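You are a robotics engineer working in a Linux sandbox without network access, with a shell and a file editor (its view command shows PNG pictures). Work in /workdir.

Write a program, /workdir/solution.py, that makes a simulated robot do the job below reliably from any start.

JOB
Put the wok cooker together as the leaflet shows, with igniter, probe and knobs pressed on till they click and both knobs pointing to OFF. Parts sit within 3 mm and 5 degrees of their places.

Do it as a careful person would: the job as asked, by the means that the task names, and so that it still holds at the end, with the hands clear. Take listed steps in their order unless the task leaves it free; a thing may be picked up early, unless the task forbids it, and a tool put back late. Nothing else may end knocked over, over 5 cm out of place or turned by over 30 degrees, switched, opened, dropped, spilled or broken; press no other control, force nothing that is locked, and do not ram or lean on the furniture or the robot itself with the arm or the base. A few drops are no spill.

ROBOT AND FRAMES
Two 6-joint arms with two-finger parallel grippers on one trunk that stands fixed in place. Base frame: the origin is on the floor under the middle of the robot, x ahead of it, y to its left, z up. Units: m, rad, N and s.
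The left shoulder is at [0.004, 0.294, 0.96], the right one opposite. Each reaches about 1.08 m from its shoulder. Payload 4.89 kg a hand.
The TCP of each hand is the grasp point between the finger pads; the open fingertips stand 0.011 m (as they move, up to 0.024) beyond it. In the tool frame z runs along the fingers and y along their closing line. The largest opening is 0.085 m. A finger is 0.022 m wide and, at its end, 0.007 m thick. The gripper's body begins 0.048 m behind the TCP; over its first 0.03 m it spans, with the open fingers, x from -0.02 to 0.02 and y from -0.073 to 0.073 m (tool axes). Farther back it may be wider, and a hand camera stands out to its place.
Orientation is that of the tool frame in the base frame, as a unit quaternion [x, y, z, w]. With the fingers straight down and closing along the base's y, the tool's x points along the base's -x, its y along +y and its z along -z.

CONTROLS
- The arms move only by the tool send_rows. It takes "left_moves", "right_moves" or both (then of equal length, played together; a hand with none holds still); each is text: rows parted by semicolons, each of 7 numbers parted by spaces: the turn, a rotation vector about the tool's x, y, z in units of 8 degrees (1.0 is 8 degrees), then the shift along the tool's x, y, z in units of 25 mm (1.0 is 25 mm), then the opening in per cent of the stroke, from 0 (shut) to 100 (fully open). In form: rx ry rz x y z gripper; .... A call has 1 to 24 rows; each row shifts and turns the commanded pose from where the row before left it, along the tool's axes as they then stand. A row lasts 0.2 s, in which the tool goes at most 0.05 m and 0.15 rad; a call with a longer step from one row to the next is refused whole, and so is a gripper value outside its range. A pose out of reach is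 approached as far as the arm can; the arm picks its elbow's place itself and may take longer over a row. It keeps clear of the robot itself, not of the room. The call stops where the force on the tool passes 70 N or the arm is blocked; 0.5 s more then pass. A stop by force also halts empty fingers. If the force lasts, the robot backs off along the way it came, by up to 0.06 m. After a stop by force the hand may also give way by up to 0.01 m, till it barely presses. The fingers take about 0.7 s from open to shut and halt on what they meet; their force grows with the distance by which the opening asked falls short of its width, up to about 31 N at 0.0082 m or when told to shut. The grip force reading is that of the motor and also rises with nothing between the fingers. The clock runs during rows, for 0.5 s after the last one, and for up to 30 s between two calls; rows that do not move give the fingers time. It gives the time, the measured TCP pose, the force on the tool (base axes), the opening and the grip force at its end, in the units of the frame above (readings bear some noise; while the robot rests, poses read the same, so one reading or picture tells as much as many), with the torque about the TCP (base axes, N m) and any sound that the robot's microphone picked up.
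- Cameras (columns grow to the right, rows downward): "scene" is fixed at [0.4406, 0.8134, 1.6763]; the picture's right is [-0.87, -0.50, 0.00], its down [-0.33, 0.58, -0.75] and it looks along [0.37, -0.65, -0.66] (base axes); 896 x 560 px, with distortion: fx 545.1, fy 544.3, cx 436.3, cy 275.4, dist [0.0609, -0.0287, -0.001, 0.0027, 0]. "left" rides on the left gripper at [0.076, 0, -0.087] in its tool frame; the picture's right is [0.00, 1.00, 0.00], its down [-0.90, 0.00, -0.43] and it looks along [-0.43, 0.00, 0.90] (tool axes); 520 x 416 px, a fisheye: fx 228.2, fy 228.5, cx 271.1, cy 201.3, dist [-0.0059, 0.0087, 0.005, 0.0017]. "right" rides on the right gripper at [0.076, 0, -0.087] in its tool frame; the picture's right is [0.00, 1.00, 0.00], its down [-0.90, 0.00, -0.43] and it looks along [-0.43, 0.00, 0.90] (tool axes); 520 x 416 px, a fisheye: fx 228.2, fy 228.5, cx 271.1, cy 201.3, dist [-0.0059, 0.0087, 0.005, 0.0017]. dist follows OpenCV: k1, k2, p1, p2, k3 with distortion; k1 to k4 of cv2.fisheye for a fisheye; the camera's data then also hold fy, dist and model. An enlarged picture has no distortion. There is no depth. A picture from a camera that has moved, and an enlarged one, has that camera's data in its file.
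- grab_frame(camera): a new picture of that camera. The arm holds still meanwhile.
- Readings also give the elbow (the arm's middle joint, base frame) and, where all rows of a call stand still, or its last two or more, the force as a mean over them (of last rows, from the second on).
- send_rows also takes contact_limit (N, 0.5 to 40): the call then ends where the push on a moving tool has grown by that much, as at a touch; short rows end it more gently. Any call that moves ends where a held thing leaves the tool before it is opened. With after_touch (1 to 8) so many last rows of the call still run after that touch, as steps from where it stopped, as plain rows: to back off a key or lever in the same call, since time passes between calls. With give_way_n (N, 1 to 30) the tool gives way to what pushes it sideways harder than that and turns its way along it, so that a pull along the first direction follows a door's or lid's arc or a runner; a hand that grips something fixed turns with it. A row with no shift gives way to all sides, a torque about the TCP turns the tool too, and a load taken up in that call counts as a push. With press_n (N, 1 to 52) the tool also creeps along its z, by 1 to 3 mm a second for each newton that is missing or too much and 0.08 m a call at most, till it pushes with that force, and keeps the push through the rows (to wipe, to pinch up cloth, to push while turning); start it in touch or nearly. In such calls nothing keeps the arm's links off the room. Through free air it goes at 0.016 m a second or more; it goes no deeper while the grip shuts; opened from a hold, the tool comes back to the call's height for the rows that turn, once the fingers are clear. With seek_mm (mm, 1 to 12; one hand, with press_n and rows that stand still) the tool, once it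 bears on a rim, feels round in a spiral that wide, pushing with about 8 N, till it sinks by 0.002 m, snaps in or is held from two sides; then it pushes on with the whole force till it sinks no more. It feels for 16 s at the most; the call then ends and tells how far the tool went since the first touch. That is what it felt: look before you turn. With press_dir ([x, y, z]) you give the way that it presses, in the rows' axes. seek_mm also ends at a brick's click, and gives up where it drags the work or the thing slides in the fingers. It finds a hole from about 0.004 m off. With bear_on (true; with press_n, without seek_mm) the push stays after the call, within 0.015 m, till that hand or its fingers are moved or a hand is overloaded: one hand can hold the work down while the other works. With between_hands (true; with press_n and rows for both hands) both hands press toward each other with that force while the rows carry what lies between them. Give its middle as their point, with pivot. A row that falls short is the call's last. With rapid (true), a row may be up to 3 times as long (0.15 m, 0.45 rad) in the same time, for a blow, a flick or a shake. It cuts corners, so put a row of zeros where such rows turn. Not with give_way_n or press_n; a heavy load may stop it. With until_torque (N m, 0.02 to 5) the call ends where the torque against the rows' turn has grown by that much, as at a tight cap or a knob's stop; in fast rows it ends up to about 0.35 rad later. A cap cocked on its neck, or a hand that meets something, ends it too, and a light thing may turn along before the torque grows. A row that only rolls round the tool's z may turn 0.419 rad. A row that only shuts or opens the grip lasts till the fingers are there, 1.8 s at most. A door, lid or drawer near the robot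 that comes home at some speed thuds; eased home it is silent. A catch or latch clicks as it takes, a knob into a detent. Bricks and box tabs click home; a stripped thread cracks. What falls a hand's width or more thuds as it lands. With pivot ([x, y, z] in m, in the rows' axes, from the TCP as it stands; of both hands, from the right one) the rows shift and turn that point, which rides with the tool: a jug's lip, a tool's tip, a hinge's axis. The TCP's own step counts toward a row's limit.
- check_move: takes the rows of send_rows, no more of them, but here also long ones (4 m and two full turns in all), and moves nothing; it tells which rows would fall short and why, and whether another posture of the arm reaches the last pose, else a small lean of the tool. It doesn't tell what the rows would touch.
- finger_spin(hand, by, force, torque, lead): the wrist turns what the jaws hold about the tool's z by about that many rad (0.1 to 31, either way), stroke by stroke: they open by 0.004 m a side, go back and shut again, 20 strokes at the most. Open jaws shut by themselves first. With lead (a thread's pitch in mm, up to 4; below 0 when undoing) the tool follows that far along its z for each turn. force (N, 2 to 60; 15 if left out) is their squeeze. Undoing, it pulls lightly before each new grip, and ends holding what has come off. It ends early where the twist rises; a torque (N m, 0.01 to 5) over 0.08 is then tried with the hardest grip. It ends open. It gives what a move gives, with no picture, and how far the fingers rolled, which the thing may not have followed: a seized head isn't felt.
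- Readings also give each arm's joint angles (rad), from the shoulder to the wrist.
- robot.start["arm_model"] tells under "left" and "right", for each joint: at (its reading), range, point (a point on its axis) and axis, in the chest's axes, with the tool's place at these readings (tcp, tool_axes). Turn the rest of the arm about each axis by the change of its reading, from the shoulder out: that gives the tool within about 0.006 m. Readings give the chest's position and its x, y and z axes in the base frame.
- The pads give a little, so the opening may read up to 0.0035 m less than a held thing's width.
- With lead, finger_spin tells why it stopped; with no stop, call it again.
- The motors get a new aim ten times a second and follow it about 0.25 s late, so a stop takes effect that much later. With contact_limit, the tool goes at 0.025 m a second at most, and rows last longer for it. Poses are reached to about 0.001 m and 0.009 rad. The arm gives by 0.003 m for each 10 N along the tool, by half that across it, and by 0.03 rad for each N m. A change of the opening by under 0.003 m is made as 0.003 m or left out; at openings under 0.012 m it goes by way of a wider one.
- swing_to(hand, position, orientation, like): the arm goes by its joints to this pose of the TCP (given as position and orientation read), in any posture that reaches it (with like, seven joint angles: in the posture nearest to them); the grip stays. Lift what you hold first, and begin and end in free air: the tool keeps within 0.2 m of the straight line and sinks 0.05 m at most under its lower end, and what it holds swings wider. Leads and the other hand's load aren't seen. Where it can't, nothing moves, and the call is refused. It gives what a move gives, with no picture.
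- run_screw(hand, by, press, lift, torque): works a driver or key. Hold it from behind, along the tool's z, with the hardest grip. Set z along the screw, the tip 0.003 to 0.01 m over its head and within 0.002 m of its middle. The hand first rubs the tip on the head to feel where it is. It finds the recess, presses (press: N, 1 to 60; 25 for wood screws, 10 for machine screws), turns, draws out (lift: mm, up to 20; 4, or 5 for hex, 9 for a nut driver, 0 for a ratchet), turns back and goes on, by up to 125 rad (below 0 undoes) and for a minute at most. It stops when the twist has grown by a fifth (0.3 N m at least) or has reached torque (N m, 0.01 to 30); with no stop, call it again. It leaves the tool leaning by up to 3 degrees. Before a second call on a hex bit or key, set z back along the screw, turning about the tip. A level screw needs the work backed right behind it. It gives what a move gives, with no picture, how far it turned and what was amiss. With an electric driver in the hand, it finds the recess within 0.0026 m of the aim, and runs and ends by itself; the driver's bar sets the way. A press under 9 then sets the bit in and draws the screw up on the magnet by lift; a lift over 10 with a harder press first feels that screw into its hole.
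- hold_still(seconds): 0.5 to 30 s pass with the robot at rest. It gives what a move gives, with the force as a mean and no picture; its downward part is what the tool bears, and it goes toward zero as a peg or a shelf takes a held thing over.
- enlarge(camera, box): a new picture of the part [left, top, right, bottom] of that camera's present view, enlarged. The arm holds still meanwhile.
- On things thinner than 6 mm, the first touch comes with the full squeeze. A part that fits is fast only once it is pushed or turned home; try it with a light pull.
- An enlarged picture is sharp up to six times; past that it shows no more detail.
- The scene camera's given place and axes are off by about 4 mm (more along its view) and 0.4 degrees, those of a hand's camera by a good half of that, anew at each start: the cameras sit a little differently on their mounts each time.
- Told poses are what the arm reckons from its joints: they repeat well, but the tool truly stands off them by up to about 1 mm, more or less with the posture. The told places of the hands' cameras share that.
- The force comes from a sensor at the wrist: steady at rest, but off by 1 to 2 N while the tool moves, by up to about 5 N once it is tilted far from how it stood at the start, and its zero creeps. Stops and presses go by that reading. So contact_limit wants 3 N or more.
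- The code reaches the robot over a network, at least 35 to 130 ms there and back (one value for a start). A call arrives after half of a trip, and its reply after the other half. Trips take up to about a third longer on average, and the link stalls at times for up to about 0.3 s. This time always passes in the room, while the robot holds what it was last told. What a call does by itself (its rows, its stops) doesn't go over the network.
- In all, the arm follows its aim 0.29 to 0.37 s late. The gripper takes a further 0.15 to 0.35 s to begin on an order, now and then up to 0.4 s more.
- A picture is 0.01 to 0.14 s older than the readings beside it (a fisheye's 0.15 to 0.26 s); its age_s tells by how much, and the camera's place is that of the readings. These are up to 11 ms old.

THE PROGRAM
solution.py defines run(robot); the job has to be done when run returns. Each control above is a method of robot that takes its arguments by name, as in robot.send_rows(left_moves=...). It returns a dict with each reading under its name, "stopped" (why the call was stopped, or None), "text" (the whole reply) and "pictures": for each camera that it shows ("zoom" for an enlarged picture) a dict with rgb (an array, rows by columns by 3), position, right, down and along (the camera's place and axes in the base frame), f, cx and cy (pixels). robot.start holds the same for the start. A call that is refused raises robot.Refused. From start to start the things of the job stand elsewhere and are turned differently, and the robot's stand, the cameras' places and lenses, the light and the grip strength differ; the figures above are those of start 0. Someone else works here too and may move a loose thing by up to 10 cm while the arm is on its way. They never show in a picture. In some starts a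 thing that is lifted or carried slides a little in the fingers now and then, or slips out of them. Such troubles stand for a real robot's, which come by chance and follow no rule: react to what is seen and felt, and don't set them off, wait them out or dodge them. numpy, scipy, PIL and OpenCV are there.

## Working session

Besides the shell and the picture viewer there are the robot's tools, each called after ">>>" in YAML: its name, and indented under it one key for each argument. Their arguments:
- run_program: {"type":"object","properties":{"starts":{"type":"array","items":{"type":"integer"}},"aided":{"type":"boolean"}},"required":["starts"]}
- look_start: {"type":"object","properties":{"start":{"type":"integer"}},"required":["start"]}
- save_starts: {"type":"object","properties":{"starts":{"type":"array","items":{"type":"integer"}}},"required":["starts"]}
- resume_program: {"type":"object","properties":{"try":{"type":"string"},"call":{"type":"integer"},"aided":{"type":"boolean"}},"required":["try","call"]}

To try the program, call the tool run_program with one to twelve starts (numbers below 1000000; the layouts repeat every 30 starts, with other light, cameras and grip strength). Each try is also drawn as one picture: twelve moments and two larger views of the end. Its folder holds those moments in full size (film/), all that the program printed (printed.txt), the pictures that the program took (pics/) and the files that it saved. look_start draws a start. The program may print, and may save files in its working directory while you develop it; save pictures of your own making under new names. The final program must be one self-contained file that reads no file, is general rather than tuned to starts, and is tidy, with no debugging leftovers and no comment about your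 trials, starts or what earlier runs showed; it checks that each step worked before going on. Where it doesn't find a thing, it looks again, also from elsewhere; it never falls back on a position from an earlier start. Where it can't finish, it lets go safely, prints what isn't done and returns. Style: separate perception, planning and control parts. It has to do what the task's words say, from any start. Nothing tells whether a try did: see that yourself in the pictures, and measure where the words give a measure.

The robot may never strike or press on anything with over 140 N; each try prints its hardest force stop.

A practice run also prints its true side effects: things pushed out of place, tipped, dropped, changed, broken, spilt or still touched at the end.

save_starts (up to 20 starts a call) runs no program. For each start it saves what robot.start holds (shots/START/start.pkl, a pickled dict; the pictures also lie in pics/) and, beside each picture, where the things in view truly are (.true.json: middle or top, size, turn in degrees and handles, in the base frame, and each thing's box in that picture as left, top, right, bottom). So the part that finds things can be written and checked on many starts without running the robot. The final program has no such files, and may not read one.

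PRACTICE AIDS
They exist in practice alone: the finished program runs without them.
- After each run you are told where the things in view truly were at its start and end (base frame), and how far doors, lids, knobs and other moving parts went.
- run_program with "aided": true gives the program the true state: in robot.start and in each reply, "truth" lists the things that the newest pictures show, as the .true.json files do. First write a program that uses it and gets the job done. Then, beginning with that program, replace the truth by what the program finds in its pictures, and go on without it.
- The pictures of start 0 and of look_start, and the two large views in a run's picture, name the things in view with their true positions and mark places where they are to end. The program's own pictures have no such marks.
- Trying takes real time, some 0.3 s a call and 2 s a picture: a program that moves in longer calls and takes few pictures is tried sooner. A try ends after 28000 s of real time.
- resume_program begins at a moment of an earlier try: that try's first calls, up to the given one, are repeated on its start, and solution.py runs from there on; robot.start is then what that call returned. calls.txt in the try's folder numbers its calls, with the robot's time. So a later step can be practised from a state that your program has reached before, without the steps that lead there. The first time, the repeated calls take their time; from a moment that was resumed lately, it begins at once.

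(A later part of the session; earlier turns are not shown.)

```bash
cd /workdir && cat src/00_head.py src/10_geometry.py src/20_models.py
```

```text
"""Assemble the wok cooker as its leaflet shows.

Sections: geometry, models, perception, planning, control, and the job itself.
Poses are 4 x 4 matrices in the base frame; lengths are in metres unless a name says mm.
"""
import copy
import itertools
from dataclasses import dataclass
from functools import cached_property, lru_cache

import cv2
import numpy as np
from scipy import ndimage
from scipy.spatial.transform import Rotation

MM = 0.001
DEG = np.pi / 180
EX, EY, UP = np.eye(3)


# ======================================================================================
# Geometry
# ======================================================================================

def unit(v):
    v = np.asarray(v, float)
    return v / np.maximum(np.linalg.norm(v, axis=-1, keepdims=True), 1e-12)


def pose(rotation=None, position=(0, 0, 0)):
    T = np.eye(4)
    if rotation is not None:
        T[:3, :3] = rotation
    T[:3, 3] = position
    return T


def turn(vector):
    """Rotation matrix (or matrices) of a rotation vector."""
    return Rotation.from_rotvec(vector).as_matrix()


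def turn_vector(rotation):
    return Rotation.from_matrix(rotation).as_rotvec()


def turn_onto(a, b):
    """The shortest rotation that takes direction a to direction b."""
    axis = np.cross(a, b)
    if np.linalg.norm(axis) < 1e-9:
        axis = np.cross(a, EX if abs(a[0]) < 0.9 else EY) * 1e-12
    return turn(unit(axis * 1e6) * np.arctan2(np.linalg.norm(axis), np.dot(a, b)))


def inverse(T):
    return np.linalg.inv(T)


def apply(T, points):
    """Points carried by a pose; a stack of poses gives a stack of point sets."""
    if T.ndim == 2:
        return np.asarray(points) @ T[:3, :3].T + T[:3, 3]
    return points @ T[:, :3, :3].transpose(0, 2, 1) + T[:, None, :3, 3]


def shifted(T, offset):
    T = T.copy()
    T[..., :3, 3] += offset
    return T


def turned_about(T, rotation, point):
    return pose(rotation, point - rotation @ point) @ T


def angle_between(a, b):
    return np.arccos(np.clip(np.sum(unit(a) * unit(b), axis=-1), -1, 1))


def poses_from(rotations, positions):
    poses = np.zeros((len(positions), 4, 4))
    poses[:, :3, :3], poses[:, :3, 3], poses[:, 3, 3] = rotations, positions, 1
    return poses


def pose_steps(poses, lever=0.32):
    """The size of each step along a row of poses: its shift, or its turn times a lever if that is more."""
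    shifts = np.linalg.norm(np.diff(poses[:, :3, 3], axis=0), axis=1)
    turns = np.linalg.norm(turn_vector(poses[1:, :3, :3] @ poses[:-1, :3, :3].transpose(0, 2, 1)), axis=1)
    return np.maximum(shifts, lever * turns)


def between(A, B, share):
    return pose(turn(share * turn_vector(B[:3, :3] @ A[:3, :3].T)) @ A[:3, :3], A[:3, 3] + share * (B[:3, 3] - A[:3, 3]))


def lattice(*axes):
    return np.stack(np.meshgrid(*axes, indexing="ij"), -1)


def spaced(low, high, step):
    return np.linspace(low, high, int(np.ceil((high - low) / step - 1e-6)) + 1)


class Solid:
    """A solid made from a counter-clockwise outline (given in mm) and placed by a frame."""

    CELL, MARGIN = 0.25 * MM, 12 * MM

    def __init__(self, outline, frame=None, drawn=None):
        self.outline = np.array(outline, float) * MM
        self.frame = np.eye(4) if frame is None else frame
        self.drawn = range(len(outline)) if drawn is None else drawn  # corners that show as edges
        self.sides = np.roll(self.outline, -1, 0) - self.outline
        self.normals = unit(self.sides[:, ::-1] * [1, -1])
        before = np.roll(self.sides, 1, 0)
        self.convex = before[:, 0] * self.sides[:, 1] >= before[:, 1] * self.sides[:, 0]

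    def open_sides(self):
        return range(len(self.outline))

    @cached_property
    def table(self):
        """Signed distance to the outline on a grid."""
        low, high = self.outline.min(0) - self.MARGIN, self.outline.max(0) + self.MARGIN
        p = lattice(*(np.arange(a, b, self.CELL) for a, b in zip(low, high)))
        distance, inside = np.full(p.shape[:2], np.inf), np.zeros(p.shape[:2], bool)
        for i, (a, side) in enumerate(zip(self.outline, self.sides)):
            d = p - a
            if i in self.open_sides():
                along = np.clip(d @ side / (side @ side), 0, 1)
                distance = np.minimum(distance, np.linalg.norm(d - along[..., None] * side, axis=-1))
            if side[1]:
                inside ^= ((d[..., 1] < 0) != (d[..., 1] < side[1])) & (d[..., 0] < d[..., 1] * side[0] / side[1])
        return low, np.where(inside, -distance, distance).astype(np.float32)

    def flat_distance(self, u, v):
        low, table = self.table
        u, v = (u - low[0]) / self.CELL, (v - low[1]) / self.CELL
        i, j = np.clip(u, 0, table.shape[0] - 1), np.clip(v, 0, table.shape[1] - 1)
        near = table[(i + 0.5).astype(np.intp), (j + 0.5).astype(np.intp)]
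        return near + np.sqrt((u - i) ** 2 + (v - j) ** 2) * (0.9 * self.CELL)

    def placed(self, T):
        moved = copy.copy(self)
        moved.frame = T @ self.frame
        return moved

    def local(self, points):
        return (points - self.frame[:3, 3]) @ self.frame[:3, :3]

    def crossing(self, starts, heading):
        """How far rays run till they enter and till they leave the solid's bounding box."""
        ends = (self.box[:, None] - self.local(starts)) / (heading @ self.frame[:3, :3] + 1e-12)
        return ends.min(0).max(1), ends.max(0).min(1)


class Lathe(Solid):
    """The outline (r, z) swept round the z axis."""

    @cached_property
    def box(self):
        (_, bottom), (radius, top) = self.outline.min(0), self.outline.max(0)
        return np.array([(-radius, -radius, bottom), (radius, radius, top)])

    def open_sides(self):
        return [i for i, (a, side) in enumerate(zip(self.outline, self.sides)) if a[0] > 0 or side[0]]

    def distance(self, points):
        p = self.local(points)
        return self.flat_distance(np.sqrt(p[..., 0] ** 2 + p[..., 1] ** 2) + 1e-6, p[..., 2])

    @staticmethod
    def swept(rz, angle):
        rz = np.broadcast_to(rz, (len(angle), 2))
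        return np.stack([rz[:, 0] * np.cos(angle), rz[:, 0] * np.sin(angle), rz[:, 1]], 1)

    def creases(self, step):
        """Edge samples as (point, tangent, normals of the two faces, convex)."""
        for i in self.drawn:
            if self.outline[i, 0] > 0:
                n = int(np.clip(2 * np.pi * self.outline[i, 0] / step, 8, 160))
                a = (np.arange(n) + 0.5) * 2 * np.pi / n
                yield (self.swept(self.outline[i], a), self.swept([1, 0], a + np.pi / 2),
                       self.swept(self.normals[i - 1], a), self.swept(self.normals[i], a), self.convex[i])

    def limbs(self, eye, step):
        """Samples of the lines where the round sides turn away from the eye."""
        e = self.local(eye)
        for i, (a, side, n) in enumerate(zip(self.outline, self.sides, self.normals)):
            length = np.linalg.norm(side)
            if n[0] < 0.3 or length < 2.5 * MM or i not in self.drawn:
                continue
            c = (n[0] * a[0] - n[1] * (e[2] - a[1])) / (n[0] * np.hypot(e[0], e[1]) + 1e-9)
            if abs(c) < 1:
                count = int(length / step) + 1
                rz = np.tile(a + side * ((np.arange(count) + 0.5) / count)[:, None], (2, 1))
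                angle = np.arctan2(e[1], e[0]) + np.repeat([-1, 1], count) * np.arccos(c)
                yield self.swept(rz, angle), self.swept(side / length, angle), self.swept(n, angle)

    def skin(self, step):
        for i in self.open_sides():
            a, side = self.outline[i], self.sides[i]
            for t in spaced(0, 1, step / np.linalg.norm(side))[:-1]:
                rz = a + t * side
                angle = spaced(0, 2 * np.pi, step / max(rz[0], 1e-4))[:-1]
                yield self.swept(rz, angle)


class Prism(Solid):
    """The outline (x, z) drawn out along y to a thickness (in mm)."""

    def __init__(self, outline, thickness, frame=None, drawn=None):
        super().__init__(outline, frame, drawn)
        self.half = thickness * MM / 2
        self.box = np.insert([self.outline.min(0), self.outline.max(0)], 1, [-self.half, self.half], axis=1)

    def distance(self, points):
        p = self.local(points)
        a, b = self.flat_distance(p[..., 0], p[..., 2]), np.abs(p[..., 1]) - self.half
        return np.minimum(np.maximum(a, b), 0) + np.sqrt(np.maximum(a, 0) ** 2 + np.maximum(b, 0) ** 2)

    @staticmethod
    def lifted(xz, y, count):
        xz = np.broadcast_to(xz, (count, 2))
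        return np.stack([xz[:, 0], np.broadcast_to(y, count), xz[:, 1]], 1)

    def creases(self, step):
        for i in self.drawn:
            a, side = self.outline[i], self.sides[i]
            n = int(2 * self.half / step) + 1
            t = (np.arange(n) + 0.5) / n
            yield (self.lifted(a, (2 * t - 1) * self.half, n), np.tile(EY, (n, 1)),
                   self.lifted(self.normals[i - 1], 0, n), self.lifted(self.normals[i], 0, n), self.convex[i])
            if (i + 1) % len(self.outline) in self.drawn:
                n = int(np.linalg.norm(side) / step) + 1
                t = (np.arange(n) + 0.5) / n
                for sign in (-1, 1):
                    yield (self.lifted(a + t[:, None] * side, sign * self.half, n), self.lifted(unit(side), 0, n),
                           self.lifted(self.normals[i], 0, n), np.tile(sign * EY, (n, 1)), True)

    def limbs(self, eye, step):
        return ()

    def skin(self, step):
        rim = np.vstack([a + side * spaced(0, 1, step / np.linalg.norm(side))[:-1, None]
                         for a, side in zip(self.outline, self.sides)])
        for y in spaced(-self.half, self.half, step):
            yield self.lifted(rim, y, len(rim))
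        face = lattice(*(spaced(a, b, step) for a, b in zip(self.outline.min(0), self.outline.max(0)))).reshape(-1, 2)
        face = face[self.flat_distance(*face.T) < -step / 3]
        for y in (-self.half, self.half):
            yield self.lifted(face, y, len(face))


def block(x0, x1, width, z0, z1, frame=None, drawn=None):
    return Prism([(x0, z0), (x1, z0), (x1, z1), (x0, z1)], width, frame, drawn)


def line_mark(corners, normal=UP, closed=True):
    """A mark on a surface, as straight pieces (from, to, surface normal) between corners given in mm."""
    corners = np.array(corners, float) * MM
    pieces = list(zip(corners, np.roll(corners, -1, 0)))
    return [(a, b, np.array(normal, float)) for a, b in (pieces if closed else pieces[:-1])]


def bar_mark(x0, x1, y, width, z):
    return line_mark([(x0, y - width / 2, z), (x1, y - width / 2, z), (x1, y + width / 2, z), (x0, y + width / 2, z)])


def round_mark(x, y, z, radius):
    return line_mark([(x + radius * np.cos(a), y + radius * np.sin(a), z) for a in np.arange(24) * 15 * DEG])


def girdle_mark(z, radius):
    """A line round the side of a cylinder."""
    return [(a, b, unit((a + b) * [1, 1, 0])) for a, b, _ in round_mark(0, 0, z, radius)]


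class Shape:
    """A union of solids with marks on it."""

    def __init__(self, solids, marks=()):
        self.solids, self.marks = solids, list(marks)
        self._creases, self._skins = {}, {}

    def distance(self, points):
        return np.minimum.reduce([solid.distance(points) for solid in self.solids])

    def skin(self, step):
        """Points spread over the surface."""
        if step not in self._skins:
            points = np.vstack([apply(s.frame, p) for s in self.solids for p in s.skin(step)])
            self._skins[step] = points[self.distance(points) > -0.6 * MM]
        return self._skins[step]

    @cached_property
    def bounds(self):
        points = self.skin(8 * MM)
        return points.min(0), points.max(0)

    @cached_property
    def middle(self):
        return (self.bounds[0] + self.bounds[1]) / 2

    @cached_property
    def radius(self):
        return np.linalg.norm(self.skin(8 * MM) - self.middle, axis=1).max()

    def creases(self, step):
        if step not in self._creases:
            rows = []
            for s in self.solids:
                R = s.frame[:3, :3].T
                rows += [(apply(s.frame, p), t @ R, a @ R, b @ R, np.full(len(p), convex))
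                         for p, t, a, b, convex in s.creases(step)]
            for a, b, normal in self.marks:
                n = int(np.linalg.norm(b - a) / step) + 1
                normals = np.tile(normal, (n, 1))
                rows.append((a + (b - a) * ((np.arange(n) + 0.5) / n)[:, None], np.tile(unit(b - a), (n, 1)),
                             normals, normals, np.full(n, False)))
            self._creases[step] = [np.concatenate(column) for column in zip(*rows)]
        return self._creases[step]

    def edges(self, eye, step):
        """Edge samples for an eye: points, tangents, outward directions, which face it, which are its contour."""
        points, tangents, a, b, convex = self.creases(step)
        sight = unit(eye - points)
        front_a, front_b = np.sum(a * sight, 1) > 0.03, np.sum(b * sight, 1) > 0.03
        rows = [(points, tangents, unit(a + b), np.where(convex, front_a | front_b, front_a & front_b),
                 convex & (front_a != front_b))]
        for s in self.solids:
            R = s.frame[:3, :3].T
            rows += [(apply(s.frame, p), t @ R, n @ R, np.full(len(p), True), np.full(len(p), True))
                     for p, t, n in s.limbs(eye, step)]
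        return [np.concatenate(column) for column in zip(*rows)]

    def blocks(self, starts, end):
        """Which of the straight paths from starts to the end run into the shape."""
        heading, length = unit(end - starts), np.linalg.norm(end - starts, axis=1)
        hit = np.zeros(len(starts), bool)
        for solid in self.solids:
            t, limit = solid.crossing(starts, heading)
            t, limit = np.maximum(t, 0), np.minimum(limit, length)
            live = np.flatnonzero((t < limit) & ~hit)
            while len(live):
                d = solid.distance(starts[live] + heading[live] * t[live, None])
                hit[live] = d < 0
                t[live] += np.maximum(d, 1.5 * MM)
                live = live[(d >= 0) & (t[live] < limit[live])]
        return hit


# ======================================================================================
# Models: the gripper, the cooker and its parts (outlines in mm)
# ======================================================================================

STROKE = 85.3 * MM
DOWN = np.diag([-1.0, 1.0, -1.0])  # fingers straight down, camera towards the robot


def fingertip(opening):
    """How far the fingertips stand beyond the TCP; they swing on parallel links."""
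    return np.sqrt((57.15 * MM) ** 2 - (opening / 2 - 6 * MM) ** 2) - 32.75 * MM


def finger_corners(opening):
    """Convex pieces, as corners in the tool frame, that hide things from the hand's own camera."""
    h, tip = opening / 2 / MM, fingertip(opening) / MM
    pieces = [lattice([-20, 20], [-26, 26], [-75, -50])]
    for side in (-1, 1):
        knuckle = lattice([-17, 17], [side * (h + 2), side * (h + 34)], [tip - 57, tip - 38])
        pieces += [lattice([-11, 11], [side * h, side * (h + 6.5)], [tip - 38, tip - 1]),
                   lattice([-8, 8], [side * h, side * (h + 13)], [tip - 43, tip - 7]),
                   np.vstack([knuckle, lattice([-20, 20], [side * 5, side * 75], [-80, -75])])]
    return [piece.reshape(-1, 3) * MM for piece in pieces]


@lru_cache(None)
def hand_spheres(opening):
    """Spheres (x, y, z, radius, clearance wished for) in the tool frame that cover the gripper and its camera."""
    h, tip = opening / 2 / MM, fingertip(opening) / MM
    groups = [([0], [-20, 0, 20], [-68, -90], [21], [8]),
              ([0], [0], [-112, -140, -170, -200], [42], [15]),
              ([-45], [-8, 8], [-95, -112], [16], [12]),
              ([78], [-8, 8], [-98], [23], [12]),
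              ([52], [0], [-115], [18], [12])]
    for side in (-1, 1):
        pad = [side * (h + 3.25)]
        groups += [([-2.5, 2.5], pad, [tip - 3.25], [3.25], [3]),
                   ([-6.9, 6.9], pad, [tip - 4.1], [3.25], [3]),
                   ([-7.75, 0, 7.75], pad, tip - np.arange(8.5, 37, 5.2), [3.25], [3]),
                   ([-2.5, 2.5], [side * (h + 6.7)], tip - np.arange(13, 40, 8), [6], [3]),
                   ([-8, 8], [side * (h + 10), side * (h + 24)], [tip - 48], [9.5], [5]),
                   ([-9, 9], [side * (h / 2 + 11), side * (0.7 * h + 32)], [tip / 2 - 61], [11], [6]),
                   ([-8, 8], [side * (0.4 * h + 44)], [-86], [13], [8])]
    return np.vstack([lattice(*group).reshape(-1, 5) for group in groups]) * MM


class Wire(Shape):
    """Marks alone."""
    middle, radius = np.zeros(3), 0.05


def open_hand_sights():
    """Edges of the open gripper that its camera always sees, in the tool frame."""
    marks = []
    for s in (-1, 1):
        lines = [[(11, 44.13, 3), (11, 44.13, -26.17), (11, 49.23, -26.17), (11, 49.23, 3)],
                 [(11, 44.13, -26.17), (7, 44.13, -26.17)], [(-11, 42.63, -25), (-11, 42.63, 1)],
                 [(4, 42.63, 11.25), (-3, 42.63, 11.25)],
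                 [(9, 1, -49.42), (9, 8, -47.53), (9, 15.7, -47.53), (9, 15.7, -50.5)]]
        for line in lines:
            marks += line_mark(np.array(line) * (1, s, 1), unit((1, 0, -1)), closed=False)
    return Wire([], marks)


def on_cooker(x=0.0, y=0.0, z=0.0, yaw=0.0):
    """A pose in the cooker's frame (mm, degrees): origin on its top under the burner, x away from the knobs."""
    return pose(turn(UP * yaw * DEG), np.array([x, y, z]) * MM)


COOKER_HEIGHT = 62 * MM
PIN_Y, STEP_Z, STEM_X, STEM_Y, SOCKET_R = 28.5, 17, -152, 40, 116
SOCKET_YAWS = (45, -45, 135, -135)


def cooker_shape():
    solids = [block(-178, 121, 249, -62, 0, drawn=[]),
              Lathe([(0, 0), (50, 0), (50, 10), (48, 12), (37.5, 12), (37.5, STEP_Z - 2), (35.5, STEP_Z),
                     (11, STEP_Z), (11, 27.5), (9.5, 29), (0, 29)])]
    marks = []
    for s in (-1, 1):
        solids += [Lathe([(0, STEP_Z), (2.1, STEP_Z), (2.1, 28.2), (1.4, 28.9), (0, 28.9)],
                         on_cooker(0, s * PIN_Y), drawn=[1, 2]),
                   Lathe([(0, 0), (3, 0), (3, 13.1), (2.1, 14), (0, 14)], on_cooker(STEM_X, s * STEM_Y), drawn=[1, 2])]
        marks += round_mark(0, s * PIN_Y, STEP_Z, 6) + bar_mark(-131.5, -124.5, s * STEM_Y, 3, 0.2)
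    for yaw in SOCKET_YAWS:
        frame = on_cooker(yaw=yaw) @ on_cooker(SOCKET_R)
        solids.append(block(-25.6, 25.6, 27.2, 0, 7, frame, drawn=[0, 1]))
        rims = bar_mark(-25.6, 25.6, 0, 27.2, 9) + bar_mark(-22.6, 22.6, 0, 21.2, 7)
        marks += [(apply(frame, a), apply(frame, b), normal) for a, b, normal in rims]
    return Shape(solids, marks)


COOKER = cooker_shape()
PLUG = Shape([Lathe([(2.2, 0), (7, 0), (7, 19.7), (2.7, 22.8), (1.2, 22.8), (1.2, 27.7), (0, 27.7), (0, 13), (2.2, 13)],
                    drawn=range(6))], girdle_mark(13, 7))
BOWL = Shape([Lathe([(50.8, 0), (86, 0), (86, 15.7), (82.9, 15.7), (82.9, 5.5), (50.8, 2.2)])])
BRASS_CROWN = Shape([Lathe([(11.6, 0), (19, 0), (19, 21.6), (11.6, 21.6)])])
GREY_CROWN = Shape([Lathe([(38.2, 0), (57, 0), (57, 19.6), (38.2, 19.6)])])
CAP = Shape([Lathe([(0, 0), (11, 0), (11, 6.8), (19.5, 6.8), (19.5, 13.8), (10, 15.7), (0, 16)], drawn=[1, 3, 4])])
RING = Shape([Lathe([(58, 0), (61.4, 0), (61.4, 11.6), (40, 11.6), (40, 6.3), (58, 6.3)], drawn=[1, 2, 3, 4])])
SUPPORT = Shape([block(-22, 22, 20, 0, 13.5),
                 Prism([(-18, 13.5), (12, 13.5), (18, 45.5), (66, 48.5), (66, 54.5), (0, 63.6), (-10, 63.6)], 12)])
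KNOB = Shape([Lathe([(0, 0), (19, 0), (19, 7.5), (0, 7.5)]), block(-17.7, 17.7, 13.7, 7.5, 23.8)],
             bar_mark(0, 17.2, 0, 4, 24.1))
```

```bash
cd /workdir && cat src/27_kinds.py src/40_planning.py
```

```text
# ======================================================================================
# Models: how each kind of part looks, rests, is gripped and is seated
# ======================================================================================

PAD_CORNER, PAD_FLAT = 5 * MM, 6 * MM  # the radius of a pad's end corners; half the flat between them
LEANS = (0, 12, -12, 24, -24, 36, -36, 48, -48, 60, -60)


@dataclass
class Grip:
    tool: np.ndarray  # the tool's pose in the part's frame
    width: float
    cost: float


def grip_at(point, approach, closing, width, cost, across=0.0, behind=PAD_CORNER):
    """Both ways round of a grip that has a given place of the pad (across it, behind its tip) at a point."""
    for side in (1, -1):
        R = np.column_stack([side * np.cross(closing, approach), side * closing, approach])
        offset = np.array([side * across, 0, fingertip(width) - behind])
        yield Grip(pose(R, point - R @ offset), width, cost)


def corner_grips(point, closing, width, lowest, leans, cost=0.0):
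    """Grips from above, leaning about the closing line, whose lower pad corner reaches down to a height (mm)."""
    for lean in np.array(leans) * DEG:
        approach = turn(closing * lean) @ -UP
        across = PAD_FLAT * np.clip(1.5 * np.sin(lean), -1, 1)
        height = lowest * MM + PAD_CORNER + (PAD_FLAT - abs(across)) * abs(np.sin(lean))
        yield from grip_at(np.append(np.array(point) * MM, height), approach, closing, width * MM,
                           cost + 0.5 * lean ** 2, across)


def wall_grips(inner, outer, top, lowest):
    """Grips on a ring's wall (mm), with the share of the pads that lies below its top centred on it."""
    a = np.linspace(0, np.pi, 30)
    outline = np.column_stack([PAD_CORNER * np.cos(a) + PAD_FLAT * np.sign(np.cos(a)), PAD_CORNER * np.sin(a)])
    outline = np.vstack([outline, lattice([-0.011, 0.011], spaced(-0.03, 0, 0.5 * MM)).reshape(-1, 2)])
    for lean in np.array(LEANS[:7]) * DEG:
        approach = turn(EY * lean) @ -UP
        pad = outline @ [np.cross(EY, approach), approach]
        height = lowest * MM - pad[:, 2].min()
        engaged = pad[pad[:, 2] + height < top * MM, 0]
        face = np.sqrt((inner * MM) ** 2 - (np.ptp(engaged) / 2) ** 2)
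        point = np.array([-(engaged.min() + engaged.max()) / 2, (face + outer * MM) / 2, height])
        yield from grip_at(point, approach, EY, outer * MM - face, 0.7 * lean ** 2)


def plug_grips():
    """Across the sleeve, mostly slanting between side and tip, so that one grip serves it lying and standing."""
    for slant in np.array([-45, -30, -15, 0, 15, 25, 35, 45, 55]) * DEG:
        corner = np.array([0.3, 0, min(7.5 + 12 * np.cos(slant), 17) if slant > 0 else 5]) * MM
        approach = -np.cos(slant) * EX - np.sin(slant) * UP
        yield from grip_at(corner, approach, EY, 14 * MM, 0.3, PAD_FLAT if slant > 0 else -PAD_FLAT)
    yield from corner_grips((0, 0), EY, 14, 5, (0, 15, 30))


def support_grips():
    """On the blade, above the foot or along the arm; for one that lies on its side, across the foot."""
    for (x, z, behind), leans, cost in (((4, 46, 12), np.arange(-75, 76, 12.5), 0), ((32, 53, 7), (25, 37.5, 50, 62.5), 1)):
        for lean in np.array(leans) * DEG:
            for grip in grip_at(np.array([x, 0, z]) * MM, turn(EY * lean) @ -UP, EY, 12 * MM, cost + 0.5 * lean ** 2,
                                behind=behind * MM):
                grip.cost += 0.7 * (grip.tool[0, 0] > 0)  # from that side the arm hides the foot from the camera
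                yield grip
    for lean in (-75, -60, -45, 45, 60, 75):
        yield from corner_grips((0, -2 * np.sign(lean)), EX, 44, 2, [lean], 1.0)


@dataclass(eq=False)
class Kind:
    name: str
    shape: Shape
    colour: object   # its likeness function; None for bare steel, which is found by its edges alone
    rests: tuple     # attitudes in which it may lie, as rotation vectors in degrees
    grips: list
    round: bool = True
    spots: tuple = ()  # (colour, points in mm) that tell it from similar things


def knob_grips():
    for lowest, cost in ((9.5, 0), (14, 0.6)):
        yield from corner_grips((0, 0), EY, 13.7, lowest, LEANS, cost)
    yield from corner_grips((0, 0), EX, 35.4, 11, LEANS, 0.5)


def across_grips(width, lowest):
    """Across a round part; the shallower grips serve where the deep ones lack room."""
    return [grip for k, low in enumerate(lowest) for grip in corner_grips((0, 0), EY, width, low, LEANS, 0.7 * k)]


UPRIGHT, ON_SIDE = (0, 0, 0), (0, 90, 0)
IGNITER = Kind("igniter", PLUG, white, (ON_SIDE, UPRIGHT), list(plug_grips()))
PROBE = Kind("flame probe", PLUG, copper, (ON_SIDE, UPRIGHT), list(plug_grips()))
DRIP_BOWL = Kind("drip bowl", BOWL, None, (UPRIGHT,), list(wall_grips(82.9, 86, 15.7, 6.8)))
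SMALL_CROWN = Kind("brass crown", BRASS_CROWN, brass, (UPRIGHT, (0, 30, 0), ON_SIDE), across_grips(38, (7, 13)))
LARGE_CROWN = Kind("grey crown", GREY_CROWN, None, (UPRIGHT,), list(wall_grips(38.2, 57, 19.6, 8)))
FLAME_CAP = Kind("flame cap", CAP, black, (UPRIGHT, (0, 28, 0)), across_grips(39, (5.5, 8)))
FLAME_RING = Kind("flame ring", RING, black, (UPRIGHT,), list(wall_grips(40, 61.4, 11.6, 5.5)))
FINGER = Kind("support finger", SUPPORT, black, (UPRIGHT, (0, 48, 0), (93, 0, 0), (-93, 0, 0), (0, -103, 0)),
              list(support_grips()), round=False)
GAS_KNOB = Kind("knob", KNOB, black, (UPRIGHT, (30, 0, 0), (-30, 0, 0), (0, 30, 0), (0, -30, 0)), list(knob_grips()),
                round=False, spots=((white, [(x, 0, 24) for x in (2, 6, 10, 15)]),))


@dataclass(eq=False)
class Seat:
    kind: Kind
    place: np.ndarray  # the part's pose in the cooker's frame
    entry: float       # over how many mm it is guided on its way down
    clicks: bool = False
    host: Kind = None  # the part that bears it, if the cooker itself does not
    drop: float = 0.0  # by how many mm the fingers may meet the host before the part does


LEAFLET = (
    [Seat(IGNITER, on_cooker(0, PIN_Y, STEP_Z), 12, True), Seat(PROBE, on_cooker(0, -PIN_Y, STEP_Z), 12, True)],
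    [Seat(DRIP_BOWL, on_cooker(), 12)],
    [Seat(SMALL_CROWN, on_cooker(z=STEP_Z), 12), Seat(LARGE_CROWN, on_cooker(z=12), 5)],
    [Seat(FLAME_CAP, on_cooker(z=32), 6.8, host=SMALL_CROWN, drop=1),
     Seat(FLAME_RING, on_cooker(z=25.6), 6, host=LARGE_CROWN, drop=3)],
    [Seat(FINGER, on_cooker(yaw=yaw) @ on_cooker(SOCKET_R, yaw=180), 9) for yaw in SOCKET_YAWS],
    [Seat(GAS_KNOB, on_cooker(STEM_X, side * STEM_Y), 14, True) for side in (1, -1)],
)
# ======================================================================================
# Planning: reach, clearance, paths, viewpoints and grips
# ======================================================================================

BACK_OFF, LIFT = 48 * MM, 32 * MM  # the straight strokes along the fingers and upwards at a grip
WIDE_GAP, NARROW_GAP = 7 * MM, 3 * MM  # between each open pad and the part
CAMERA_PLACE, CAMERA_TILT = np.array([76, 0, -87]) * MM, 25.4 * DEG


class Kinematics:
    """One arm with its elbow up. A posture is (heading, shoulder, elbow, hand pitch, hand swing, hand roll)."""

    UPPER_ARM, FOREARM, WRIST_SIDE, WRIST_LINK, HAND = 0.425, 0.392, 0.134, 0.1, 0.242
    LOW = np.array([-2.0, -1.0, 0.25, -1.5, -1.15, -2.9])
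    HIGH = np.array([2.0, 1.6, 2.6, 1.15, 1.15, 2.9])

    def __init__(self, side, chest):
        self.sign = 1 if side == "left" else -1
        self.base = np.add(chest, [0.06, 0.42 * self.sign, 0])

    @staticmethod
    def axes(heading):
        c, s = np.cos(heading), np.sin(heading)
        return np.stack([c, s, 0 * c], -1), np.stack([-s, c, 0 * c], -1)

    def postures(self, tools):
        x, z = tools[..., :3, 0], tools[..., :3, 2]
        wrist = tools[..., :3, 3] - self.HAND * z - self.base
        aside = np.arcsin(np.minimum(self.WRIST_SIDE / np.hypot(wrist[..., 0], wrist[..., 1]), 1))
        heading = np.arctan2(wrist[..., 1], wrist[..., 0]) + self.sign * aside
        ahead, left = self.axes(heading)
        swing = np.arcsin(np.clip(np.sum(z * left, -1), -1, 1))
        pitch = np.arctan2(-np.sum(z * ahead, -1), -z[..., 2])
        link = np.cos(pitch)[..., None] * ahead - np.sin(pitch)[..., None] * UP
        end = wrist - self.WRIST_LINK * link
        out, up = np.sum(end * ahead, -1), end[..., 2]
        bend = (out ** 2 + up ** 2 - self.UPPER_ARM ** 2 - self.FOREARM ** 2) / (2 * self.UPPER_ARM * self.FOREARM)
        elbow = np.arccos(np.clip(bend, -1, 1))
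        shoulder = np.arctan2(out, up) - np.arctan2(self.FOREARM * np.sin(elbow),
                                                    self.UPPER_ARM + self.FOREARM * np.cos(elbow))
        roll = np.arctan2(np.sum(np.cross(x, link) * z, -1), -np.sum(link * x, -1))
        return np.stack([heading, shoulder, elbow, pitch, swing, roll], -1)

    def links(self, postures):
        """The tool poses of postures, and points along the forearm and the wrist."""
        ahead, left = self.axes(postures[:, 0])
        _, shoulder, elbow, pitch, swing, roll = postures.T[..., None]
        joint = self.base + self.UPPER_ARM * (np.sin(shoulder) * ahead + np.cos(shoulder) * UP)
        end = joint + self.FOREARM * (np.sin(shoulder + elbow) * ahead + np.cos(shoulder + elbow) * UP)
        link = np.cos(pitch) * ahead - np.sin(pitch) * UP
        corner = end - self.sign * self.WRIST_SIDE * left
        wrist = corner + self.WRIST_LINK * link
        z = np.sin(swing) * left - np.cos(swing) * (np.sin(pitch) * ahead + np.cos(pitch) * UP)
        x = -np.cos(roll) * link - np.sin(roll) * np.cross(z, link)
        points = [0.5 * joint + 0.5 * end, 0.25 * joint + 0.75 * end, end, (end + corner) / 2, corner, wrist]
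        return poses_from(np.stack([x, np.cross(z, x), z], -1), wrist + self.HAND * z), np.stack(points, 1)

    def allows(self, postures):
        return np.all((postures > self.LOW) & (postures < self.HIGH), axis=-1)

    def strain(self, tools):
        """The cost of holding the tool at each pose; infinite out of reach or where the camera meets the arm."""
        postures = self.postures(tools)
        _, _, elbow, _, swing, roll = postures.T
        cost = 2 * np.maximum(0.7 - elbow, 0) ** 2 + 0.3 * swing ** 2 + 0.04 * roll ** 2
        cost[~self.allows(postures)] = np.inf
        near = np.flatnonzero(np.isfinite(cost))
        camera = apply(tools[near], CAMERA_PLACE[None] - 0.01 * UP)
        cost[near[np.linalg.norm(self.links(postures[near])[1][:, :3] - camera, axis=2).min(1) < 0.115]] = np.inf
        return cost


def backed_off(tools, distance=BACK_OFF):
    return shifted(tools, -distance * tools[..., :3, 2])


@dataclass
class Rating:
    """For each arm and grip: the cost at one place, the part's pose that achieves it, and the pads' gap."""
    cost: np.ndarray
    pose: np.ndarray
    gap: np.ndarray


@dataclass
class Move:
    """One carry of a part, to its seat or to a place where it can be gripped anew."""
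    cost: float
    part: Part
    side: str
    grip: Grip
    source: np.ndarray
    gap: float
    target: np.ndarray
    seat: object


class Planner:
    REGRIP = 2.0  # the cost of putting a part down on the way
    ARM_RADIUS = 0.06
    LITTER = 0.06  # how high things may stand on the counter unknown to the scene

    def __init__(self, scene, kinematics):
        self.scene, self.kinematics = scene, kinematics
        self.setbacks = []  # (kind, side, tool pose) of grips that did not work

    def gaps(self, tools, spheres, things, far):
        """The room round each sphere at each tool pose, up to far; behind the work stand things not modelled."""
        points = apply(tools, spheres[:, :3]).reshape(-1, 3)
        radii = np.tile(spheres[:, 3], len(tools))
        reach = radii + np.tile(np.broadcast_to(far, len(spheres)), len(tools))
        rear = self.scene.middle[0] + 0.15 + np.minimum(0.7 * (points[:, 2] - self.scene.counter), 0.2)
        distance = np.minimum(self.scene.distance(points, things, reach), 0.8 * (rear - points[:, 0]))
        return (distance - radii).reshape(len(tools), len(spheres))

    def arm_gaps(self, side, tools, things):
        arm = self.kinematics[side]
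        points = arm.links(arm.postures(tools))[1]
        distance = self.scene.distance(points.reshape(-1, 3), things, self.ARM_RADIUS + 0.05)
        return distance.reshape(points.shape[:2]).min(1) - self.ARM_RADIUS

    def crowding(self, tools, opening, things):
        """The cost of the hand's nearness to things; infinite where it would touch one."""
        spheres = hand_spheres(round(opening, 4))
        share = (self.gaps(tools, spheres, things, spheres[:, 4]) / spheres[:, 4]).min(1)
        return np.where(share > 0.05, 2.5 * np.maximum(1 - share, 0) ** 2, np.inf)

    def path(self, side, start, goal, opening, load=None):
        """Closely spaced tool poses from start to goal, arched as far as it takes to clear everything.

        load is (part, its pose in the tool frame).
        """
        arm, spheres = self.kinematics[side], hand_spheres(round(opening, 4))[::2, :4]
        things = self.scene.things(*(load or ())[:1])
        if load:
            skin = apply(load[1], load[0].kind.shape.skin(12 * MM))
            spheres = np.vstack([spheres, np.column_stack([skin, np.zeros(len(skin))])])
        first, last = arm.postures(start), arm.postures(goal)
        best = None
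        for rise in (0, 0.03, 0.06, 0.1, 0.15, 0.22, 0.3):
            raised = [posture - rise * np.eye(6)[1] for posture in (first, last)]
            postures = np.vstack([np.linspace(first, raised[0], 8), np.linspace(*raised, 60), np.linspace(raised[1], last, 8)])
            tools = arm.links(postures)[0]
            lowest = (apply(tools, spheres[:, :3])[..., 2] - spheres[:, 3]).min(1)
            room = np.minimum.reduce([self.gaps(tools, spheres, things, 0.03).min(1), self.arm_gaps(side, tools, things),
                                      np.maximum(lowest - self.scene.counter - self.LITTER, 0.008)])
            way = np.gradient(np.cumsum(np.append(0, pose_steps(tools))))
            cost = rise + 60 * np.sum(way * np.maximum(1 - room / 0.03, 0) ** 3)
            if best is None or cost < best[0]:
                best = cost, tools
            if room.min() > 0.03:
                break
        return best[1]

    def viewpoint(self, side, now, point, azimuth, elevation, distance, above_axis=16 * DEG):
        """A tool pose whose camera sees the point, clear of the fingers, from about the given direction."""
        wish = turn(UP * azimuth * DEG) @ turn(EY * elevation * DEG) @ EX
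        sights = unit(wish + lattice(np.arange(-0.15, 1.3, 0.15), np.arange(-0.45, 0.5, 0.15), [0]).reshape(-1, 3))
        sight_in_tool = turn(EY * (above_axis - CAMERA_TILT)) @ UP
        level = np.array([turn_onto(DOWN @ sight_in_tool, sight) @ DOWN for sight in sights])
        rolls = np.arange(-165, 166, 15) * DEG
        rotations = np.concatenate([turn(sights * roll) @ level for roll in rolls])
        sights = np.tile(sights, (len(rolls), 1))
        tools = poses_from(rotations, point - distance * sights - rotations @ CAMERA_PLACE)
        arm = self.kinematics[side]
        cost = (arm.strain(tools) + 3 * angle_between(sights, wish)
                + 0.25 * np.abs(arm.postures(tools) - arm.postures(now)).max(1))
        order = np.argsort(cost)[:200]
        tools = tools[order[np.isfinite(cost[order])]]
        things = self.scene.things()
        free = (self.gaps(tools, hand_spheres(STROKE)[::2], things, 0.03).min(1, initial=1) > 0.025)
        free &= self.arm_gaps(side, tools, things) > 0.025
        return tools[np.argmax(free)] if free.any() else None

    def sighting(self, side, goal, width, load, aside):
        """A tool pose above goal, and some way aside of it if there is room, so that the load leaves its place in view."""
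        (part, held), things = load, self.scene.things(load[0])
        tools = np.array([shifted(goal, height * UP + shift * unit(goal[:3, 1] * [1, 1, 0]))
                          for height in (LIFT, LIFT + 0.02) for shift in (aside, -aside, 0)])
        skin = apply(held, part.kind.shape.skin(6 * MM))
        spheres = np.vstack([hand_spheres(round(width, 4))[:, :4], np.column_stack([skin, np.zeros(len(skin))])])
        cost = self.kinematics[side].strain(tools) - 100 * np.minimum(self.gaps(tools, spheres, things, 0.012).min(1), 0.012)
        return tools[np.argmin(cost + [0, 0, 0.6, 0.2, 0.2, 0.8])]

    @staticmethod
    def holds(kind, T):
        """Every way to grip a part from above: the grip's number, the part's equivalent pose, the tool's pose."""
        spins = np.eye(4)[None]
        if kind.round:
            topmost = np.arctan2(T[2, 1], T[2, 0]) if abs(T[2, 2]) < 0.99 else 0
            spins = poses_from(turn(np.outer(topmost + np.arange(0, 360, 10) * DEG, UP)), np.zeros((36, 3)))
        index, poses = np.tile(np.arange(len(kind.grips)), len(spins)), np.repeat(T @ spins, len(kind.grips), 0)
        tools = poses @ np.array([grip.tool for grip in kind.grips])[index]
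        downward = tools[:, 2, 2] < -0.2
        return index[downward], poses[downward], tools[downward]

    def effort(self, side, tools):
        """The cost of gripping at each pose, with the strokes before and after, as far as reach goes."""
        arm = self.kinematics[side]
        cost = arm.strain(tools) + 0.4 * np.arccos(np.clip(-tools[:, 2, 2], -1, 1)) ** 2
        for stroke in (backed_off(tools), shifted(tools, LIFT * UP)):
            near = np.flatnonzero(np.isfinite(cost))
            cost[near[~arm.allows(arm.postures(stroke[near]))]] = np.inf
        return cost

    def rate(self, kind, T, things, gaps):
        """Rate all grips on a part at pose T among the things."""
        index, poses, tools = self.holds(kind, T)
        widths = np.array([grip.width for grip in kind.grips])[index]
        effort = np.array([self.effort(side, tools) for side in self.kinematics])
        for row, side in zip(effort, self.kinematics):
            near = np.flatnonzero(np.isfinite(row))
            row[near[self.arm_gaps(side, tools[near], things) < 0.015]] = np.inf
            for tool in (tool for k, s, tool in self.setbacks if k is kind and s == side):
                row += 1.5 * ((np.linalg.norm(tools[:, :3, 3] - tool[:3, 3], axis=1) < 0.03)
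                              & (np.sum(tools[:, :3, :3] * tool[:3, :3], axis=(1, 2)) > 2.7))
        crowding = np.full((len(gaps), len(tools)), np.inf)
        for width in np.unique(widths):
            live = np.flatnonzero((widths == width) & np.isfinite(effort).any(0))
            shut = self.stroke_crowding(tools[live], [lift * UP for lift in (0, 0.014, LIFT)], width, things)
            live, shut = live[np.isfinite(shut)], shut[np.isfinite(shut)]
            backs = [-back * tools[live, :3, 2] for back in (0, 0.012, 0.03, BACK_OFF)]
            for row, gap in zip(crowding, gaps):
                opened = self.stroke_crowding(tools[live], backs, width + 2 * gap, things + [(kind.shape, T)])
                row[live] = np.maximum(shut, opened) + 0.3 * (gap < max(gaps))
        cost = effort + crowding.min(0)
        per_grip = np.where(index == np.arange(len(kind.grips))[:, None], cost[:, None], np.inf)
        best = per_grip.argmin(2)
        return Rating(per_grip.min(2), poses[best], np.array(gaps)[crowding.argmin(0)][best])

    def rate_seat(self, part, seat):
        place = shifted(self.scene.cooker @ seat.place, seat.drop * MM * UP)
        rating = self.rate(part.kind, place, self.scene.things(part), [NARROW_GAP])
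        rating.pose = shifted(rating.pose, -seat.drop * MM * UP)
        if seat.clicks:  # a hand that leans far presses badly
            rating.cost += [3 * ramp(angle_between(grip.tool[:3, 2], -UP), 46 * DEG, 66 * DEG) for grip in part.kind.grips]
        return rating

    def stroke_crowding(self, tools, offsets, opening, things):
        worst = np.zeros(len(tools))
        for offset in offsets:
            live = np.flatnonzero(np.isfinite(worst))
            worst[live] = np.maximum(worst[live], self.crowding(shifted(tools, offset)[live], opening, things))
        return worst

    def waystations(self, part):
        """Free resting poses for a part on the boards and the cooker's top, with the least cost of each grip there."""
        kind, things = part.kind, self.scene.things(part)
        attitudes = [np.eye(3)] if kind.round else list(turn(np.outer(np.arange(12), UP) * 30 * DEG))
        if kind.shape is PLUG:
            attitudes += list(turn(np.outer(np.arange(12), UP) * 30 * DEG) @ turn(np.array(ON_SIDE) * DEG))
        spots = np.vstack([apply(T, lattice(*(spaced(a + 0.02, b - 0.02, 0.03) for a, b in shape.solids[0].box.T[:2]),
                                            [0]).reshape(-1, 3)) for shape, T in self.scene.fixtures()])
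        stations, bounds = [], []
        for R in attitudes:
            skin = kind.shape.skin(6 * MM) @ R.T
            foot = (skin.min(0) + skin.max(0)) / 2 * [1, 1, 0] + skin[:, 2].min() * UP
            outline = cv2.convexHull(np.float32(skin[:, :2] - foot[:2]))[:, 0]
            outline = np.vstack([outline * (1 + 0.012 / np.linalg.norm(outline, axis=1, keepdims=True)), outline / 2, [(0, 0)]])
            points = (spots[:, None] + np.insert(outline, 2, 0, axis=1)).reshape(-1, 3)
            borne = self.scene.distance(points - 3 * MM * UP, self.scene.fixtures()).reshape(len(spots), -1).max(1) < -2 * MM
            free = self.scene.distance(points + 8 * MM * UP, things).reshape(len(spots), -1).min(1) > 7 * MM
            places = poses_from(R, spots[borne & free] - foot)
            index, _, tools = self.holds(kind, pose(R, -foot))
            above = np.array([(apply(tool, hand_spheres(round(kind.grips[i].width + 2 * NARROW_GAP, 4))[:, :3])[:, 2]
                               - hand_spheres(STROKE)[:, 3]).min() > 0 for i, tool in zip(index, tools)])
            index, tools = index[above], tools[above]
            for place in places:
                bound = np.full((len(self.kinematics), len(kind.grips)), np.inf)
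                for row, side in zip(bound, self.kinematics):
                    np.minimum.at(row, index, self.effort(side, shifted(tools, place[:3, 3] + foot)))
                stations.append(place)
                bounds.append(bound)
        return stations, np.array(bounds)

    def best_move(self, parts, seats):
        """The cheapest next carry that leads one of the parts to one of the seats; None if there is none."""
        moves, places, picks = [], {}, {}
        for part in parts:
            kind = part.kind
            for seat in seats:
                if seat.kind is kind and seat not in places:
                    places[seat] = self.rate_seat(part, seat)
            picks[part] = self.rate(kind, part.pose, self.scene.things(part), [WIDE_GAP, NARROW_GAP])
            moves += [self.move(part, picks[part], place, 0, seat) for seat, place in places.items()
                      if seat.kind is kind]
        for part in sorted(parts, key=lambda part: picks[part].cost.min()):
            finish = np.min([place.cost for seat, place in places.items() if seat.kind is part.kind], axis=0)
            limit = min([move.cost for move in moves], default=np.inf)
            if picks[part].cost.min() + finish.min() + self.REGRIP + 0.5 < limit:
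                moves += self.detours(part, picks[part], finish, limit)
        return min((move for move in moves if np.isfinite(move.cost)), key=lambda move: move.cost, default=None)

    def move(self, part, pick, place, rest, seat):
        cost = pick.cost + place.cost + rest + [grip.cost for grip in part.kind.grips]
        best = np.unravel_index(np.argmin(cost), cost.shape)
        return Move(cost[best], part, list(self.kinematics)[best[0]], part.kind.grips[best[1]], pick.pose[best],
                    pick.gap[best], place.pose[best], seat)

    def detours(self, part, pick, finish, limit):
        """The first carry of the best route by one or two waystations, which are rated in full only as needed."""
        stations, costs = self.waystations(part)
        grips, ratings = np.array([grip.cost for grip in part.kind.grips]), {}
        for _ in range(40 if stations else 0):
            by_one = (costs + grips + finish).min((1, 2)) + self.REGRIP
            onward = costs + by_one[:, None, None]
            by_two = (costs + grips + onward.min(0)).reshape(len(stations), -1)
            rest = np.minimum(by_one, by_two.min(1) + self.REGRIP)
            total = (pick.cost + grips + costs).min((1, 2)) + rest
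            route = [np.argmin(total)]
            if not total[route[0]] < limit:
                break
            if rest[route[0]] < by_one[route[0]]:
                route.append(onward.reshape(len(stations), -1)[:, by_two[route[0]].argmin()].argmin())
            unrated = [k for k in route if k not in ratings]
            if not unrated:
                return [self.move(part, pick, ratings[route[0]], rest[route[0]], None)]
            for k in unrated:
                ratings[k] = self.rate(part.kind, stations[k], self.scene.things(part), [WIDE_GAP])
                costs[k] = ratings[k].cost
            if len(ratings) % 12 < len(unrated):
                costs[[k not in ratings for k in range(len(stations))]] += 0.25
        return []
```

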